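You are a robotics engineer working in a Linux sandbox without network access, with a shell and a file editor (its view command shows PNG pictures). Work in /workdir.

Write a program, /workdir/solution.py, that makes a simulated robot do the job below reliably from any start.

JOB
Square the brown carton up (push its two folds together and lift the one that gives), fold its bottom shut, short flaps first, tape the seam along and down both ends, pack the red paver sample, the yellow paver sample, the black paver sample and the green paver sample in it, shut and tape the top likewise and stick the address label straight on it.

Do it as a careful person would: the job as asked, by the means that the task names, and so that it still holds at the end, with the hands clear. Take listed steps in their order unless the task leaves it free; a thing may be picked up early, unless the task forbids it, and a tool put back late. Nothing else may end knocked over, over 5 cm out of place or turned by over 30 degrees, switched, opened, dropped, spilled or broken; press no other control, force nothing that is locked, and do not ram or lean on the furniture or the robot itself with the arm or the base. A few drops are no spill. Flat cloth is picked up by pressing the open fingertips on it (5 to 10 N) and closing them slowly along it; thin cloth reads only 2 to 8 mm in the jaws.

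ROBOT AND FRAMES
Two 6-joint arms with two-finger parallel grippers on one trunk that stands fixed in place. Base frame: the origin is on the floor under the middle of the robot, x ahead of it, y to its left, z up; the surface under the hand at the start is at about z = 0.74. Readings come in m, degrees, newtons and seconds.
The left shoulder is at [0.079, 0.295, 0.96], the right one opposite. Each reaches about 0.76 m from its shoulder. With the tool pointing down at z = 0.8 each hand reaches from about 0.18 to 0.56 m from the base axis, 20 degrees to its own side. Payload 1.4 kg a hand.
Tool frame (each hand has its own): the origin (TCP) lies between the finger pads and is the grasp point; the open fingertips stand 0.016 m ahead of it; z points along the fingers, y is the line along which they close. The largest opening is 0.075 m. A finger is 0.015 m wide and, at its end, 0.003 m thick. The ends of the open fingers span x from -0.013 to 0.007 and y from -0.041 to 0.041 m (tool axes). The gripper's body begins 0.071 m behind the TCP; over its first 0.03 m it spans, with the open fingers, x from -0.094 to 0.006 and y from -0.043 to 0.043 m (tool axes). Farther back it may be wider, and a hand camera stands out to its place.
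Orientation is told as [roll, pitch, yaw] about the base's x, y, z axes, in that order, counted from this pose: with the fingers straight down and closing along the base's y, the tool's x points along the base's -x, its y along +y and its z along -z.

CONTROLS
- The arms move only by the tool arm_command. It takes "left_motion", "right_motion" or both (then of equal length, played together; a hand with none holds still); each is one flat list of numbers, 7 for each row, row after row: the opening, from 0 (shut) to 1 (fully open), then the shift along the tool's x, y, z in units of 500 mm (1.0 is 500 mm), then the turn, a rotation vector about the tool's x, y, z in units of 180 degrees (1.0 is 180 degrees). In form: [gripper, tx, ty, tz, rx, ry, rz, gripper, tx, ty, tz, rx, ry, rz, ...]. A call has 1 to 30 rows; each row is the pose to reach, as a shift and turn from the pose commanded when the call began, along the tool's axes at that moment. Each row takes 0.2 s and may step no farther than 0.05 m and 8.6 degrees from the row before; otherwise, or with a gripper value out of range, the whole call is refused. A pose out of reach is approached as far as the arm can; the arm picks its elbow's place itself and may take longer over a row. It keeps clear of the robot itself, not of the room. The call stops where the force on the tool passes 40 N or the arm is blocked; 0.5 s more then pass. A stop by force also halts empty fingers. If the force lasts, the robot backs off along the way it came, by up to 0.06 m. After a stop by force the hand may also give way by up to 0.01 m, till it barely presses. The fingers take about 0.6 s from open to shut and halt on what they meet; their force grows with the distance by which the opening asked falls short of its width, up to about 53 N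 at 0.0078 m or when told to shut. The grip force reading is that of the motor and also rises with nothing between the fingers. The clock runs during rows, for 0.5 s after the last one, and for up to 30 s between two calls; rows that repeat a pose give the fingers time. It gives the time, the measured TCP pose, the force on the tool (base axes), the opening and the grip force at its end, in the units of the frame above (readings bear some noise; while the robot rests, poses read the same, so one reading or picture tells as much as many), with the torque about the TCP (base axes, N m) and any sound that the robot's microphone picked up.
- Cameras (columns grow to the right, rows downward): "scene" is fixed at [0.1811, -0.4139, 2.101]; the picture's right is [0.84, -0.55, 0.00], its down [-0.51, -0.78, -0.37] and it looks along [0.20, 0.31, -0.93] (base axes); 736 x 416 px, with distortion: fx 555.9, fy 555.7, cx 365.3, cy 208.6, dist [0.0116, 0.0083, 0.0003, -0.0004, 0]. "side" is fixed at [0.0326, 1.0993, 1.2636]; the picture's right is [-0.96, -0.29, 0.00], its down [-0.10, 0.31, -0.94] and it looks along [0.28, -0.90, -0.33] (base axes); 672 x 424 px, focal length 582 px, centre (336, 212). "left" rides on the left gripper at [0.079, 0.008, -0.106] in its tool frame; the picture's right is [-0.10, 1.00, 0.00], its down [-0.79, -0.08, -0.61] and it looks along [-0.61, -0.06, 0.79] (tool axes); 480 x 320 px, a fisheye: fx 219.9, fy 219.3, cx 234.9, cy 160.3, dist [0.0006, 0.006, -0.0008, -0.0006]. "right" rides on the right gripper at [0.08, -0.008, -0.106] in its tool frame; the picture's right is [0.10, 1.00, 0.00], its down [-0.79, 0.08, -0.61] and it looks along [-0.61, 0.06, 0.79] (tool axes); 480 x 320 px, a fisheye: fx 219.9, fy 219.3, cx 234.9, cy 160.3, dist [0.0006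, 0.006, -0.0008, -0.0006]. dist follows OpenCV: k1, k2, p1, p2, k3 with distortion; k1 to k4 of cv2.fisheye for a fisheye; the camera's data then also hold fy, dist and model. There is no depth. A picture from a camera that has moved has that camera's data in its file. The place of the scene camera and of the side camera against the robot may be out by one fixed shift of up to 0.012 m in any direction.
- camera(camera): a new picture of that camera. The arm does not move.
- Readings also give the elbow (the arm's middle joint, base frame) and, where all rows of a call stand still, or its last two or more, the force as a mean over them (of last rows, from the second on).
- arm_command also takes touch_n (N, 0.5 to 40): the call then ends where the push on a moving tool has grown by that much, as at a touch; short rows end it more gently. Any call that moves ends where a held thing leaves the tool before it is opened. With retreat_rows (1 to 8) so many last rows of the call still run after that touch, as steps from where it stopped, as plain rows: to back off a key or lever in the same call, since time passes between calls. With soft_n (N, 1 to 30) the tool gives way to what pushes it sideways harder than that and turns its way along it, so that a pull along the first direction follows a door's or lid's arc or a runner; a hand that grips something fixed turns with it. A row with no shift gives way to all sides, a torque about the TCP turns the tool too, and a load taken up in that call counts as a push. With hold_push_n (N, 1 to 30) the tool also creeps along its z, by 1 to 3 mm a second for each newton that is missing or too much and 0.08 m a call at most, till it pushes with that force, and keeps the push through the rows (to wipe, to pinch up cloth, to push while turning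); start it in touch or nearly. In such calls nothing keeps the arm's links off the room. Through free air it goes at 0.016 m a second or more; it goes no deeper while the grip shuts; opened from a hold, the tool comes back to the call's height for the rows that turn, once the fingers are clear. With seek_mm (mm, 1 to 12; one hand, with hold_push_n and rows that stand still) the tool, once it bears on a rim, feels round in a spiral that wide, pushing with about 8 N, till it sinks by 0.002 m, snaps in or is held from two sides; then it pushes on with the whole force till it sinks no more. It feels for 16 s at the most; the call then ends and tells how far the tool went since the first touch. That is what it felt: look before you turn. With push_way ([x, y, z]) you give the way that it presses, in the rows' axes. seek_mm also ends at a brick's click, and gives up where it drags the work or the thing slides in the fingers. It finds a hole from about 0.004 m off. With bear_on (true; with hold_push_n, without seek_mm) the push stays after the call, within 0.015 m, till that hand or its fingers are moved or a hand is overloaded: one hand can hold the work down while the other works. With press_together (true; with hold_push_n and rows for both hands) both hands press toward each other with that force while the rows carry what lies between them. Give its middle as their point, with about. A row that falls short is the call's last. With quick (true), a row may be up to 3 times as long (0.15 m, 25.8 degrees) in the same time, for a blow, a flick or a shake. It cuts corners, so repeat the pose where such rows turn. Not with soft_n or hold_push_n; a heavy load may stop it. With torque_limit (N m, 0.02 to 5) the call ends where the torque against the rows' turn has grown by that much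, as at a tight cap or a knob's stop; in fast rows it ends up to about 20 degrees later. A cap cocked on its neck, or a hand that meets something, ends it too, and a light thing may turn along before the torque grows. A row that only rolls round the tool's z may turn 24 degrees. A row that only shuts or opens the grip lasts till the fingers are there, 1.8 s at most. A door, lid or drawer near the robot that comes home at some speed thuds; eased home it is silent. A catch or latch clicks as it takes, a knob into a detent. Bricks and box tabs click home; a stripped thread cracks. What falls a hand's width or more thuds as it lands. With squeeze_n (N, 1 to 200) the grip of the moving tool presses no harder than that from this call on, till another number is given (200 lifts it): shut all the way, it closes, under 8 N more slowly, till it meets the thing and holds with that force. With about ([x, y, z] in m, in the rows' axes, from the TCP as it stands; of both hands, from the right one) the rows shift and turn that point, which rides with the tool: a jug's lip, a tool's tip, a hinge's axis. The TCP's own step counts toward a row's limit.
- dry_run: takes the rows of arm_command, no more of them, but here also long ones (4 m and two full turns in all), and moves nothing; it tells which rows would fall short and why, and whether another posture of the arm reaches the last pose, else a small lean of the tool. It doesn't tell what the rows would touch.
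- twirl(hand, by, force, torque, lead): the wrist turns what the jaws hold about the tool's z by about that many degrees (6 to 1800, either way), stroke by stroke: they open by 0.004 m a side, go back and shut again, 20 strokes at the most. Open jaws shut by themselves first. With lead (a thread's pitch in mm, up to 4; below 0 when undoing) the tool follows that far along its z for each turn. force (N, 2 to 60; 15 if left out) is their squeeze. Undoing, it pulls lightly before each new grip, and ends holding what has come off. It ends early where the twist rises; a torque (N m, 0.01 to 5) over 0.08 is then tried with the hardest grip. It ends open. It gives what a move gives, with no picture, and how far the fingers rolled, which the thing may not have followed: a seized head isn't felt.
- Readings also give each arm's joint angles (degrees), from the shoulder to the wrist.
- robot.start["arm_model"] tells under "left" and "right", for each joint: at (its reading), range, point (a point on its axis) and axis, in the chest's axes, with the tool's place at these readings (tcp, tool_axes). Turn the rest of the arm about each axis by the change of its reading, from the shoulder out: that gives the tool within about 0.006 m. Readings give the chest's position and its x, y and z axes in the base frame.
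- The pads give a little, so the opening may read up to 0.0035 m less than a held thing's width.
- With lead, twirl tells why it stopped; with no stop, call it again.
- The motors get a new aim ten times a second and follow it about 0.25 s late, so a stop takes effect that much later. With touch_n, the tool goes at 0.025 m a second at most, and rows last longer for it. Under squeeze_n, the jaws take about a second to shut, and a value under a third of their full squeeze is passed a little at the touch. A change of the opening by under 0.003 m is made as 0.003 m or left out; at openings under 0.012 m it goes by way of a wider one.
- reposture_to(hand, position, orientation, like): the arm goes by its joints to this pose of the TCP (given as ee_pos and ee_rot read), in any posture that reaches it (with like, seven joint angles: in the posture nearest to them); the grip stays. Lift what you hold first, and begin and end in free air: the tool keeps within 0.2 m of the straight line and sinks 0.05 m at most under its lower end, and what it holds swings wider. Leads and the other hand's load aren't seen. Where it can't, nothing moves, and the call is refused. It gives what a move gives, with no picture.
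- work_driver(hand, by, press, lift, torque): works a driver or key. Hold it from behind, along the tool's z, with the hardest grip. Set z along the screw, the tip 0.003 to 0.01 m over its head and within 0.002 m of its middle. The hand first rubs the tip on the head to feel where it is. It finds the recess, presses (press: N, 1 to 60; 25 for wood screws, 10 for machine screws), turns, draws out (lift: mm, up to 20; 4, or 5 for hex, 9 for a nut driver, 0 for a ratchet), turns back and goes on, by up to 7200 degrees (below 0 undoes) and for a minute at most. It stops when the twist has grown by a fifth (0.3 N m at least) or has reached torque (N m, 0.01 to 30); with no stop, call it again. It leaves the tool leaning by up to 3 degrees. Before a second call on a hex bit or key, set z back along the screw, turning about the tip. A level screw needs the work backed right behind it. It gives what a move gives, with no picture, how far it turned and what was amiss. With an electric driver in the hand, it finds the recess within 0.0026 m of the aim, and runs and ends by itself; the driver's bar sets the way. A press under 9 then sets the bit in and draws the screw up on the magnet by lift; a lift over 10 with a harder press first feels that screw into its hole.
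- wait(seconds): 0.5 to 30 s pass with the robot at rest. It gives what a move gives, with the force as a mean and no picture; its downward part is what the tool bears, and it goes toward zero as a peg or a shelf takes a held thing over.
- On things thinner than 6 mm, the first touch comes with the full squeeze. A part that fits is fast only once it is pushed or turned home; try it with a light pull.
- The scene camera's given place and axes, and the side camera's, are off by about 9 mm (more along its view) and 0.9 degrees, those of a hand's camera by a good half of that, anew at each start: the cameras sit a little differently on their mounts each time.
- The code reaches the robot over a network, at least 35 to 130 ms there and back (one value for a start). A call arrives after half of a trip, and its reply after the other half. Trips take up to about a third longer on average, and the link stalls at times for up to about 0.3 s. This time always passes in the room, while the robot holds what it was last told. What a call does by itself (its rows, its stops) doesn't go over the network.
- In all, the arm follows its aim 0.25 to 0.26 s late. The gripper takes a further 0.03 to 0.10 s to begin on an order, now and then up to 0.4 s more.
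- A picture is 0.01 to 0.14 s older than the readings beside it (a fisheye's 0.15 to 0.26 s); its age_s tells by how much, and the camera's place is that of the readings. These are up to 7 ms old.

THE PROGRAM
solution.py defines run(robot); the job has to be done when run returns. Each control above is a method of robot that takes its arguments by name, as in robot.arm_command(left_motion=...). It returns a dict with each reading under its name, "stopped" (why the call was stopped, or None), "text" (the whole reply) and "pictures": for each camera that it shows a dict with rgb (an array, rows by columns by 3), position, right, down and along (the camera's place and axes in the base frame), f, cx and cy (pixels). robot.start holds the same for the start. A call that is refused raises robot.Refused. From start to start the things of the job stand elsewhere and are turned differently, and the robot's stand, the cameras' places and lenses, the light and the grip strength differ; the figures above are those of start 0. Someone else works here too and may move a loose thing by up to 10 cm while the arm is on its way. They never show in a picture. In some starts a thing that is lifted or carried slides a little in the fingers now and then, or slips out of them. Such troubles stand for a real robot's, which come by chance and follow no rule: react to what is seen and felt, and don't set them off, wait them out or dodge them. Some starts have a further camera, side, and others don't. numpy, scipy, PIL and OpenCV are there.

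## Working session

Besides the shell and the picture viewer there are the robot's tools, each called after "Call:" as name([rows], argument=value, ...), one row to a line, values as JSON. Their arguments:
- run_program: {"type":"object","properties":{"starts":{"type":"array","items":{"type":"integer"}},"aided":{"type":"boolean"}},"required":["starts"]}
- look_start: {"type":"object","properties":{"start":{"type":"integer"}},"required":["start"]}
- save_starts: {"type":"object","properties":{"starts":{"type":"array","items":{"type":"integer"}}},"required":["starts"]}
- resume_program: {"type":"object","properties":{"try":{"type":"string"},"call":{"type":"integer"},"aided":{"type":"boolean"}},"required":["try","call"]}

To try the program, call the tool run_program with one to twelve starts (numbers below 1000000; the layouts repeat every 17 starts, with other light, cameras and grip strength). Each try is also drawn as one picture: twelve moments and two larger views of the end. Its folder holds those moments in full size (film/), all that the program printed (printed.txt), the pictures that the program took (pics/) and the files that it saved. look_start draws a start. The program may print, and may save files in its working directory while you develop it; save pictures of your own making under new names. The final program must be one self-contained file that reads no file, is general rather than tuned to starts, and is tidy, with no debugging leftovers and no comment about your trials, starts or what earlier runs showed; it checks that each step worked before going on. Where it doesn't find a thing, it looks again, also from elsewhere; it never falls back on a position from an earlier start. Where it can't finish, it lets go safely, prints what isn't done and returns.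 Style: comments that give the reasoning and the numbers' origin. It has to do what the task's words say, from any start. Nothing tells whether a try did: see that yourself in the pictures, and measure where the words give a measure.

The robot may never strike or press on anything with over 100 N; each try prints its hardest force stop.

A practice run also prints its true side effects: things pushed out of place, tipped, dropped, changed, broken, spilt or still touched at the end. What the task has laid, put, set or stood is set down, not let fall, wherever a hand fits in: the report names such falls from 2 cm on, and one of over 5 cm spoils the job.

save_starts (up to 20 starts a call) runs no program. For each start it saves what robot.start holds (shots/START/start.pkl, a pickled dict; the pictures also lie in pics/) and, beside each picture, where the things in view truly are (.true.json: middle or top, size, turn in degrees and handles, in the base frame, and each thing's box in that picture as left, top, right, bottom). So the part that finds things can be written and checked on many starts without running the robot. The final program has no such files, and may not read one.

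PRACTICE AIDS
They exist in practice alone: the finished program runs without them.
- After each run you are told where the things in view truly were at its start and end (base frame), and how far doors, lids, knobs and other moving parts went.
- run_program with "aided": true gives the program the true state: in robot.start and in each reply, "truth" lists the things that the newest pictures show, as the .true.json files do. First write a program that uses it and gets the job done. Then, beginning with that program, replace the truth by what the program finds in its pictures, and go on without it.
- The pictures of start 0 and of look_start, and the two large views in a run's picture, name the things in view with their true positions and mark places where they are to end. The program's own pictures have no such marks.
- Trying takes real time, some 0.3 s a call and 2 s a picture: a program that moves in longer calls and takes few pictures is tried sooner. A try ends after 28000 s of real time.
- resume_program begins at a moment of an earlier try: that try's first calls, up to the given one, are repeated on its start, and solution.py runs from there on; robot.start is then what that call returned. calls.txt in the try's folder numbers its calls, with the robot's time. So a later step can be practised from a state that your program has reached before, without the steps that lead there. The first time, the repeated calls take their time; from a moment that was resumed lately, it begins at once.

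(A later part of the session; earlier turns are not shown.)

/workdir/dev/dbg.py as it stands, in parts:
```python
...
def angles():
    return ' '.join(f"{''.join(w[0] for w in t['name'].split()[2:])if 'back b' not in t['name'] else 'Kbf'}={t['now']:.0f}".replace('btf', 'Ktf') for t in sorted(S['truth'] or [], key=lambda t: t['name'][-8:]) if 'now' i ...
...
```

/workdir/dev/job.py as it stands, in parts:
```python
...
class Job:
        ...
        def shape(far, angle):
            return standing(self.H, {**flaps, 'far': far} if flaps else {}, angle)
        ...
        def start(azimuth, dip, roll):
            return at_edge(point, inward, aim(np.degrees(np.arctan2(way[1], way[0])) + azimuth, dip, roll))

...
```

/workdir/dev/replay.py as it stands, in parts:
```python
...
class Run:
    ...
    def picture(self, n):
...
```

```bash
cd /workdir; ls runs/090_start121 | grep -v "^p[0-9]\|^ck_" ; ls runs/090_start121/pics | head -5; ls runs/090_start121/pics | wc -l; sed -n 1,3p runs/090_start121/calls.txt | cut -c1-300; sed -n 200,203p runs/090_start121/calls.txt | cut -c1-300; cat dev/dbg.py; cat /tmp/dry1.txt
```

```text
calls.txt
film
film.png
log.txt
pics
printed.txt
solution.py
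trace.txt
000_left.json
000_left.png
000_right.json
000_right.png
000_scene.json
292
1 4.3 s arm_command
2 5.1 s reposture_to
3 5.9 s reposture_to
200 388.6 s arm_command
201 393.4 s arm_command
202 393.5 s camera
203 396.2 s arm_command
"""Development helpers: logging, picture saving, checkpoints."""
import pickle, time, os, traceback
import cv2, numpy as np
np.set_printoptions(precision=3, suppress=True, linewidth=200)
S = dict(n=0, t=0.0, truth=None, t0=time.time(), npic=0, tag='')
def say(*a):
    with open('log.txt', 'a') as f: print(f"[{S['n']}|{S['t']:.0f}]", *a, file=f)
class Spy:
    def __init__(self, robot):
        self._r = robot; self.start = robot.start; self.Refused = robot.Refused; S['truth'] = robot.start.get('truth')
    def __getattr__(self, name):
        def f(**kw):
            r = getattr(self._r, name)(**kw); S['n'] += 1
            S['t'] = r.get('time_s', S['t']); S['truth'] = r.get('truth', S['truth']); S['last'] = r
            odd = [f'{k}: {v}' for k, v in r.items() if k not in ('text', 'truth', 'pictures', 'time_s', 'taken') and not any(w in k for w in ('mean force', 'stops so far', 'stopped in', '_ee_', '_ft_', '_grip_w', '_grasp_f', 'joint', 'elbow', 'chest')) and v]
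            if odd: say('ODD', name, odd)
            with open('trace.txt', 'a') as g: print(S['n'], name, {k: v for k, v in kw.items() if 'motion' not in k}, r['text'].replace('\n', '; '), file=g)
            for c, p in r.get('pictures', {}).items():
                n = f"p{S['n']:03d}_{S['tag']}_{c}"
                cv2.imwrite(n + '.png', p['rgb'][..., ::-1])
                pickle.dump(({k: v for k, v in p.items() if k != 'rgb'}, S['truth']), open(n + '.pk', 'wb'))
            return r
        return f
def snap(rig, tag, *cams):
    S['tag'] = tag
    out = [rig.look(c) for c in cams or ('scene', 'side')]
    S['tag'] = ''
    return out
def thing(name):
    t = [t for t in S['truth'] or [] if t['name'] == name]
    return t[0] if t else None
def angles():
    return ' '.join(f"{''.join(w[0] for w in t['name'].split()[2:])if 'back b' not in t['name'] else 'Kbf'}={t['now']:.0f}".replace('btf', 'Ktf') for t in sorted(S['truth'] or [], key=lambda t: t['name'][-8:]) if 'now' in t)
def carton():
    t = thing('brown carton'); i = thing('brown carton inside')
    return f"carton {t and (t['centre'], t['yaw'], t['tilt'])} in {i and (i.get('top', i.get('centre')), i['yaw'])} | {angles()}"
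def state(a):
    return f"{a.side[0]} at{a.at} err{((a.at.p - a.goal.p) * 1000).round(1)} {a.at.gap(a.goal)[1]:.1f}d F{a.force.round(0)} w{a.width * 1000:.1f}"
def checkpoint(name, obj):
    rig = obj if hasattr(obj, 'robot') else obj.rig
    r, rig.robot = rig.robot, None
    pickle.dump((S['n'], obj), open(f'ck_{name}.pkl', 'wb')); rig.robot = r
    say('checkpoint', name, 'call', S['n'], 'real', round(time.time() - S['t0']))
def restore(run, name, robot):
    S['n'], obj = pickle.load(open(f'/workdir/runs/{run}/ck_{name}.pkl', 'rb'))
    rig = obj if hasattr(obj, 'robot') else obj.rig
    rig.robot = robot; S['obj'] = obj
    return obj
def guarded(f):
    def run(robot):
        try: f(Spy(robot))
        except Exception:
            say(traceback.format_exc()[-900:]); print(traceback.format_exc()[-200:])
            if 'obj' in S: checkpoint('crash', S['obj'])
        say('end real', round(time.time() - S['t0']))
    return run
def cam_pose(arm, eye, target, free=lambda T: True):
    """A reachable hand pose whose camera sits at eye and sees target in the upper middle of its picture."""
    from kin import Pose, unit, rot, X, Z
    best = None
    z = unit(np.asarray(target) - eye)
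    x0 = unit(np.cross(z, Z + 0.01 * X))
    for a in range(0, 360, 10):
        x = rot(z, a) @ x0
        for tilt in (10, 20):
            C = Pose(eye, np.column_stack([x, np.cross(z, x), z])).turned(x, -tilt)
            T = C @ arm.mount.inv()
            if arm.margin(T) > 2 and free(T):
                s = min(arm.margin(T), 10) - abs(arm.joints_for(T)[5]) * 0.02
                if best is None or s > best[0]: best = s, T

def torques(a):
    """Joint deflection (deg) and joint torque from the reported wrench."""
    q = a.kin.inverse(a.cmd)
    return (a.q - q), a.kin.jacobian(a.q).T @ np.r_[a.force, a.torque]

def wall():
    t = [t['now'] if 'back wall' not in t['name'] else 180 - t['now'] for t in S['truth'] if 'wall' in t['name'] and 'now' in t]
    c = thing('brown carton')
    return t and round(t[0], 1), c and (c['centre'], c['yaw'], c['tilt'])
def truth_blocks(T=None):
    from kin import Pose, rot, Z
    return [(t['name'], Pose(t['centre'], rot(Z, t['yaw'])), np.array(t['size']) / 2) for t in T or S['truth'] if 'size' in t and 'centre' in t and 'carton' not in t['name']]
def clear(arm, T, blocks):
    from shape import arm_balls, from_block
    b = arm_balls(arm.kin, T, arm.opening * 0.075)
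    return min((round(float(from_block(b, P, h).min()), 3), n) for n, P, h in blocks), int(arm.margin(T))
```

```bash
mkdir -p /workdir/dev/new; cd /workdir/dev/new; cat > kin.py <<'EOF'
import numpy as np
from scipy.spatial.transform import Rotation as Rot

# ======== Geometry (metres and degrees throughout) ========

X, Y, Z = np.eye(3)
DOWN = np.diag([-1.0, 1.0, -1.0])       # the tool's axes at roll = pitch = yaw = 0


def vec(*a):
    return np.array(a, float)


def unit(v):
    return np.asarray(v, float) / np.linalg.norm(v)


def rot(axis, deg):
    x, y, z = unit(axis)
    K = np.array([[0, -z, y], [z, 0, -x], [-y, x, 0]])
    a = np.radians(deg)
    return np.eye(3) + np.sin(a) * K + (1 - np.cos(a)) * K @ K


def spin(i, deg):
    """Turns about the i-th axis, for any number of angles."""
    a, j, k = np.radians(deg), (i + 1) % 3, (i + 2) % 3
    R = np.zeros(np.shape(a) + (3, 3))
    R[..., i, i], R[..., j, j], R[..., k, k], R[..., k, j], R[..., j, k] = 1, np.cos(a), np.cos(a), np.sin(a), -np.sin(a)
    return R


def rotvec(R):
    return Rot.from_matrix(R).as_rotvec()


def from_rotvec(w):
    return Rot.from_rotvec(w).as_matrix()


def rpy_to_R(rpy):
    return Rot.from_euler('xyz', rpy, degrees=True).as_matrix() @ DOWN


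def R_to_rpy(R):
    return Rot.from_matrix(R @ DOWN).as_euler('xyz', degrees=True)


def wrap(deg, period=360.0):
    return (deg + period / 2) % period - period / 2


class Pose:
    """A place p and axes R. A hand's pose may also tell the force that the hand bears there and where (see pushing)."""

    def __init__(self, p=(0, 0, 0), R=np.eye(3)):
        self.p, self.R = np.array(p, float), np.array(R, float)

    def __matmul__(self, o):
        if isinstance(o, Pose):
            return Pose(self.p + self.R @ o.p, self.R @ o.R)
        return np.asarray(o, float) @ self.R.T + self.p

    def inv(self):
        return Pose(-self.R.T @ self.p, self.R.T)

    def shifted(self, *d):
        """Moved along the outer axes."""
        return Pose(self.p + np.ravel(d), self.R)

    def along(self, *d):
        """Moved along its own axes."""
        return Pose(self.p + self.R @ np.ravel(d), self.R)

    def turned(self, axis, deg, about):
        R = rot(axis, deg)
        return Pose(about + R @ (self.p - about), R @ self.R)

    def toward(self, o, t):
        return Pose(self.p + t * (o.p - self.p), from_rotvec(t * rotvec(o.R @ self.R.T)) @ self.R)

    def gap(self, o):
        """Distance and angle to another pose."""
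        return np.linalg.norm(o.p - self.p), np.degrees(np.linalg.norm(rotvec(o.R @ self.R.T)))


class Kinematics:
    """Closed-form model of one arm; its lengths and joint ranges are those that robot.start['arm_model'] lists."""
    SHOULDER, UPPER, FORE, FORE_UP, WRIST, HAND, HAND_X = 0.02, 0.264, 0.245, 0.06, 0.074, 0.1663, 0.044
    LOW = vec(-148, -88, 2, -88, 2, -118)
    HIGH = vec(173, 118, 175, 88, 178, 118)

    def __init__(self, side):
        self.s = -1.0 if side == 'left' else 1.0        # the left arm's readings are mirrored
        self.base = vec(0.06, -0.3 * self.s, 0.96)

    def chain(self, q):
        """For any number of postures: the tool's place and axes, and a point and the axis of every joint."""
        s, q = self.s, np.moveaxis(np.asarray(q, float), -1, 0)
        R1 = spin(2, s * q[0])
        R2 = R1 @ spin(1, q[1])
        R3 = R2 @ spin(1, q[2] - 90)
        R4 = R3 @ spin(1, q[3])
        R5 = R4 @ spin(2, -s * (q[4] - 90))
        R6 = R5 @ spin(0, s * q[5]) @ spin(1, 90.0)
        p2 = self.base + R1[..., 0] * self.SHOULDER
        p3 = p2 + R2[..., 2] * self.UPPER
        p4 = p3 + R3 @ vec(self.FORE, 0, self.FORE_UP)
        p5 = p4 + R4[..., 0] * self.WRIST
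        points = np.stack([self.base + 0 * p2, p2, p3, p4, p5, p5], -2)
        axes = np.stack([s * R1[..., 2], R1[..., 1], R1[..., 1], R1[..., 1], -s * R4[..., 2], s * R5[..., 0]], -2)
        return p5 + R6 @ vec(self.HAND_X, 0, self.HAND), R6, points, axes

    def frames(self, q):
        p, R, points, axes = self.chain(q)
        return Pose(p, R), points, axes

    def forward(self, q):
        return self.frames(q)[0]

    def inverse(self, T):
        """Joint angles (elbow up), or None where the wrist is out of reach; the joints' limits are not applied."""
        s = self.s
        w = T @ vec(-self.HAND_X, 0, -self.HAND) - self.base
        a1 = np.degrees(np.arctan2(w[1], w[0]))
        R1 = rot(Z, a1)
        z = R1.T @ T.R[:, 2]
        a5 = np.degrees(np.arcsin(np.clip(z[1], -1, 1)))
        pitch = wrap(np.degrees(np.arctan2(-z[2], z[0])) - 45) + 45
        y = (R1 @ rot(Y, pitch) @ rot(Z, a5)).T @ T.R[:, 1]
        a6 = np.degrees(np.arctan2(y[2], y[1]))
        r = np.hypot(w[0], w[1]) - self.SHOULDER - self.WRIST * np.cos(np.radians(pitch))
        h = w[2] + self.WRIST * np.sin(np.radians(pitch))
        fore = np.hypot(self.FORE, self.FORE_UP)
        c = (r * r + h * h - self.UPPER ** 2 - fore ** 2) / (2 * self.UPPER * fore)
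        if abs(c) > 1:
            return None
        bend = np.arccos(c)
        q2 = np.degrees(np.arctan2(r, h) - np.arctan2(fore * np.sin(bend), self.UPPER + fore * c))
        q3 = np.degrees(bend + np.arctan2(self.FORE_UP, self.FORE))
        return vec(s * a1, q2, q3, pitch + 90 - q2 - q3, 90 - s * a5, s * a6)

    def room(self, q):
        """Degrees to the nearest joint limit or to the nearly stretched elbow (it is straight at 14), where the arm has no lift."""
        return np.minimum(np.minimum(q - self.LOW, self.HIGH - q).min(-1), 0.6 * (q[..., 2] - 22))
EOF
cat > cam.py <<'EOF'
import cv2
from kin import *

# ======== Cameras, and the table's mottled paint as a calibration target ========

TABLE = 0.74


class Picture:
    """A picture with its lens and its pose (x right, y down, z along the view)."""

    def __init__(self, d):
        self.rgb = np.asarray(d['rgb'])
        self.f = vec(d['f'], d.get('fy', d['f']))
        self.c = vec(d['cx'], d['cy'])
        self.fisheye = d.get('model') == 'fisheye'
        self.dist = np.asarray(d.get('dist', np.zeros(5)), float)
        self.pose = Pose(d['position'], Rot.from_matrix(np.column_stack([d['right'], d['down'], d['along']])).as_matrix())

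    def lens(self, P):
        """Pixels of points given in the camera's own frame, by OpenCV's two lens models."""
        x, y, z = P[..., 0], P[..., 1], P[..., 2]
        k = self.dist
        if self.fisheye:
            r = np.hypot(x, y) + 1e-12
            a = np.arctan2(r, z)
            a2 = a * a
            s = a * (1 + a2 * (k[0] + a2 * (k[1] + a2 * (k[2] + a2 * k[3])))) / r
            u, v = x * s, y * s
        else:
            z = np.maximum(z, 1e-3)
            x, y = x / z, y / z
            r2 = np.minimum(x * x + y * y, 1.5)     # far outside the picture the polynomial would fold back into it
            s = 1 + r2 * (k[0] + r2 * (k[1] + r2 * k[4]))
            u = x * s + 2 * k[2] * x * y + k[3] * (r2 + 2 * x * x)
            v = y * s + k[2] * (r2 + 2 * y * y) + 2 * k[3] * x * y
        return np.stack([u, v], -1) * self.f + self.c

    def project(self, P, pose=None):
        pose = pose or self.pose
        return self.lens((np.asarray(P, float) - pose.p) @ pose.R)

    def local_rays(self, uv):
        """The inverse of lens, by iteration."""
        want = (np.asarray(uv, float) - self.c) / self.f
        n = want.copy()
        for _ in range(5):
            if self.fisheye:
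                a = np.linalg.norm(n, axis=-1, keepdims=True) + 1e-12
                d = np.concatenate([n * np.sin(a) / a, np.cos(a)], -1)
            else:
                d = np.concatenate([n, np.ones_like(n[..., :1])], -1)
            n = n + want - (self.lens(d) - self.c) / self.f
        return d / np.linalg.norm(d, axis=-1, keepdims=True)

    def sample(self, image, P, pose=None):
        """The values that an image of this camera has at points of the room."""
        uv = self.project(P, pose).astype(np.float32)
        return cv2.remap(image, uv[..., 0], uv[..., 1], cv2.INTER_LINEAR)


class Grid:
    """A map of the table within the arms' reach: rows run along base x, columns along base y. A scene pixel covers about 0.0025 m."""

    def __init__(self, step=0.002, x=(0.15, 0.90), y=(-0.80, 0.55)):
        self.step, self.origin = step, vec(x[0], y[0])
        self.xy = np.stack(np.meshgrid(np.arange(*x, step), np.arange(*y, step), indexing='ij'), -1)

    def points(self, z):
        return np.concatenate([self.xy, np.full(self.xy.shape[:2] + (1,), z)], -1)

    def world(self, cells):
        return np.c_[self.origin + cells * self.step, np.full(len(cells), TABLE)]
EOF
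cat > reg.py <<'EOF'
from cam import *
from scipy.optimize import least_squares


def blur(a, s):
    return cv2.GaussianBlur(a, (0, 0), s)


def disc(r):
    return cv2.getStructuringElement(cv2.MORPH_ELLIPSE, (2 * r + 1, 2 * r + 1))


def erode(m, r):
    return cv2.erode(m.astype(np.uint8), disc(r)) > 0


def dilate(m, r):
    return cv2.dilate(m.astype(np.uint8), disc(r)) > 0


def log_colour(rgb):
    """Log brightness, green against magenta, and red against blue: exposure and colour cast only shift them."""
    L = np.log(rgb.astype(np.float32) + 6)
    return np.stack([L.mean(-1), L[..., 1] - (L[..., 0] + L[..., 2]) / 2, L[..., 0] - L[..., 2]], -1)


def table_mask(C):
    """Where a map shows the bare table: its green paint, and the grey patches worn into it, which are as bright but less green."""
    S = blur(C, 1.0)
    green = (S[..., 1] > 0.11) & (S[..., 0] > 3.9) & (np.abs(S[..., 2]) < 0.45)
    if green.sum() < 300:
        return green
    L, g, rb = np.median(S[green], 0)
    near = blur(green.astype(np.float32), 12) > 0.08
    ok = (np.abs(S[..., 0] - L) < 0.33) & (S[..., 1] > g - 0.27) & (S[..., 1] < g + 0.12) & (np.abs(S[..., 2] - rb - 0.04) < 0.17)
    return erode(cv2.morphologyEx((ok & near).astype(np.uint8), cv2.MORPH_CLOSE, disc(2)), 3)


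def texture(picture, grid, pose=None):
    """Map of the bare table's specks and patches, and where it is valid. A band-pass takes out the shading and the cameras' differing sharpness."""
    pose = pose or picture.pose
    P = grid.points(TABLE)
    C = log_colour(picture.sample(picture.rgb, P, pose))
    mask = table_mask(C)
    if picture.fisheye:     # beyond 58 degrees from the vertical the map is too smeared
        mask &= np.linalg.norm(P[..., :2] - pose.p[:2], axis=-1) < 1.6 * (pose.p[2] - TABLE)
    w = mask.astype(np.float32)
    F = []
    for k, fine, coarse in ((0, 0.9, 4.0), (1, 1.3, 7.0)):
        d = blur(C[..., k] * w, fine) / (blur(w, fine) + 1e-6) - blur(C[..., k] * w, coarse) / (blur(w, coarse) + 1e-6)
        F.append(np.clip(d / (d[mask].std() if mask.any() else 1.0), -3, 3) * w)
    return np.stack(F, -1), mask


def match_patches(F, mask, ref, half, reach, stride):
    """Cells of the map F and the cells of ref, at most reach away, that look like them (normalised correlation with a parabolic peak)."""
    out = []
    n = half + reach
    ref = cv2.copyMakeBorder(ref, n, n, n, n, cv2.BORDER_CONSTANT)
    for r in range(half, F.shape[0] - half, stride):
        for c in range(half, F.shape[1] - half, stride):
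            m = mask[r - half:r + half + 1, c - half:c + half + 1]
            if m.mean() < 0.5:
                continue
            t = F[r - half:r + half + 1, c - half:c + half + 1]
            s = cv2.matchTemplate(ref[r:r + 2 * n + 1, c:c + 2 * n + 1], t, cv2.TM_CCORR)
            e = cv2.matchTemplate((ref[r:r + 2 * n + 1, c:c + 2 * n + 1] ** 2).sum(-1), m.astype(np.float32), cv2.TM_CCORR)
            s = s / np.sqrt((t * t).sum() * np.maximum(e, m.sum() * 0.8))
            i, j = np.unravel_index(s.argmax(), s.shape)
            if s[i, j] < 0.3 or not (0 < i < 2 * reach and 0 < j < 2 * reach):
                continue
            di = (s[i + 1, j] - s[i - 1, j]) / (4 * s[i, j] - 2 * s[i + 1, j] - 2 * s[i - 1, j])
            dj = (s[i, j + 1] - s[i, j - 1]) / (4 * s[i, j] - 2 * s[i, j + 1] - 2 * s[i, j - 1])
            mr, mc = np.argwhere(m).mean(0) - half
            out.append((r + mr, c + mc, r + mr + i + di - reach, c + mc + j + dj - reach))
    return np.array(out).reshape(-1, 4)


def nudged(pose, x):
    """A pose changed by a shift and a rotation vector."""
    return Pose(pose.p + x[:3], from_rotvec(x[3:6]) @ pose.R)


def level_hit(T, rays):
    """Where the rays of a camera at T meet the table."""
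    d = rays @ T.R.T
    return (T.p + d * ((TABLE - T.p[2]) / d[:, 2])[:, None])[:, :2]


def locate(picture, ref, grid, guess, near):
    """Pixels of a hand camera's picture and the points of the table map ref that they show, or None.
    A guess that is not near may be 6 degrees and 0.03 m off, which is 28 cells on the table."""
    pose = guess
    for half, reach, stride, tol in ((12, 6, 12, 0.003), (12, 3, 10, 0.0018)) if near else ((16, 28, 14, 0.008), (12, 8, 12, 0.003)):
        m = match_patches(*texture(picture, grid, pose), ref, half, reach, stride)
        if len(m) < 8:
            return None
        uv, P = picture.project(grid.world(m[:, :2]), pose), grid.world(m[:, 2:])
        keep = np.ones(len(m), bool)
        if reach > 10:      # so wide a search gives many false matches
            keep = cv2.estimateAffinePartial2D(m[:, :2].copy(), m[:, 2:].copy(), ransacReprojThreshold=tol / grid.step)[1].ravel() > 0
        rays = picture.local_rays(uv)

        def miss(x):
            return level_hit(nudged(guess, x), rays) - P[:, :2]
        x = np.r_[pose.p - guess.p, rotvec(pose.R @ guess.R.T)]
        x = least_squares(lambda x: np.r_[miss(x)[keep].ravel() / tol * 2, x[:3] / 0.03, x[3:] / 0.12], x, loss='cauchy', x_scale=0.01).x
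        pose, keep = nudged(guess, x), np.linalg.norm(miss(x), axis=1) < tol
    return uv[keep], P[keep]
EOF
cat /tmp/dry1.txt | cut -c1-330; grep -n "\.squeeze\|\.torque\|\.force\|\.size\b\|\.first\|\.turned(" ../core.py ../job.py ../see.py ../plan.py ../flaps.py ../shape.py | cut -c1-170
```

```text
../core.py:67:        self.cmd, self.first, self.unsure = self.motor, self.q, True
../core.py:77:            self.force, self.torque = np.array(r[s + '_ft_force']), np.array(r[s + '_ft_torque'])
../core.py:78:            self.width, self.squeeze = r[s + '_grip_width'], r[s + '_grasp_force']
../core.py:327:            a.base = Pose().turned(X, np.degrees(y[15]), a.kin.base).turned(Y, np.degrees(y[16]) - 0.5, a.kin.base).shifted(y[12:15])
../core.py:329:            a.base = a.base.shifted(a.kin.forward(a.first).p - a.kin.forward(a.first + a.offset).p)
../job.py:53:        P = P.turned(Z, np.degrees(np.cross(r, shift / 5)[2] / (radius ** 2 + r @ r)), P @ spot).shifted(shift / 5)
../see.py:140:        return guess @ Pose().turned(Z, x[2], centre).shifted(x[0], x[1], 0), x[3:] + [e[0] for e in extra]
```

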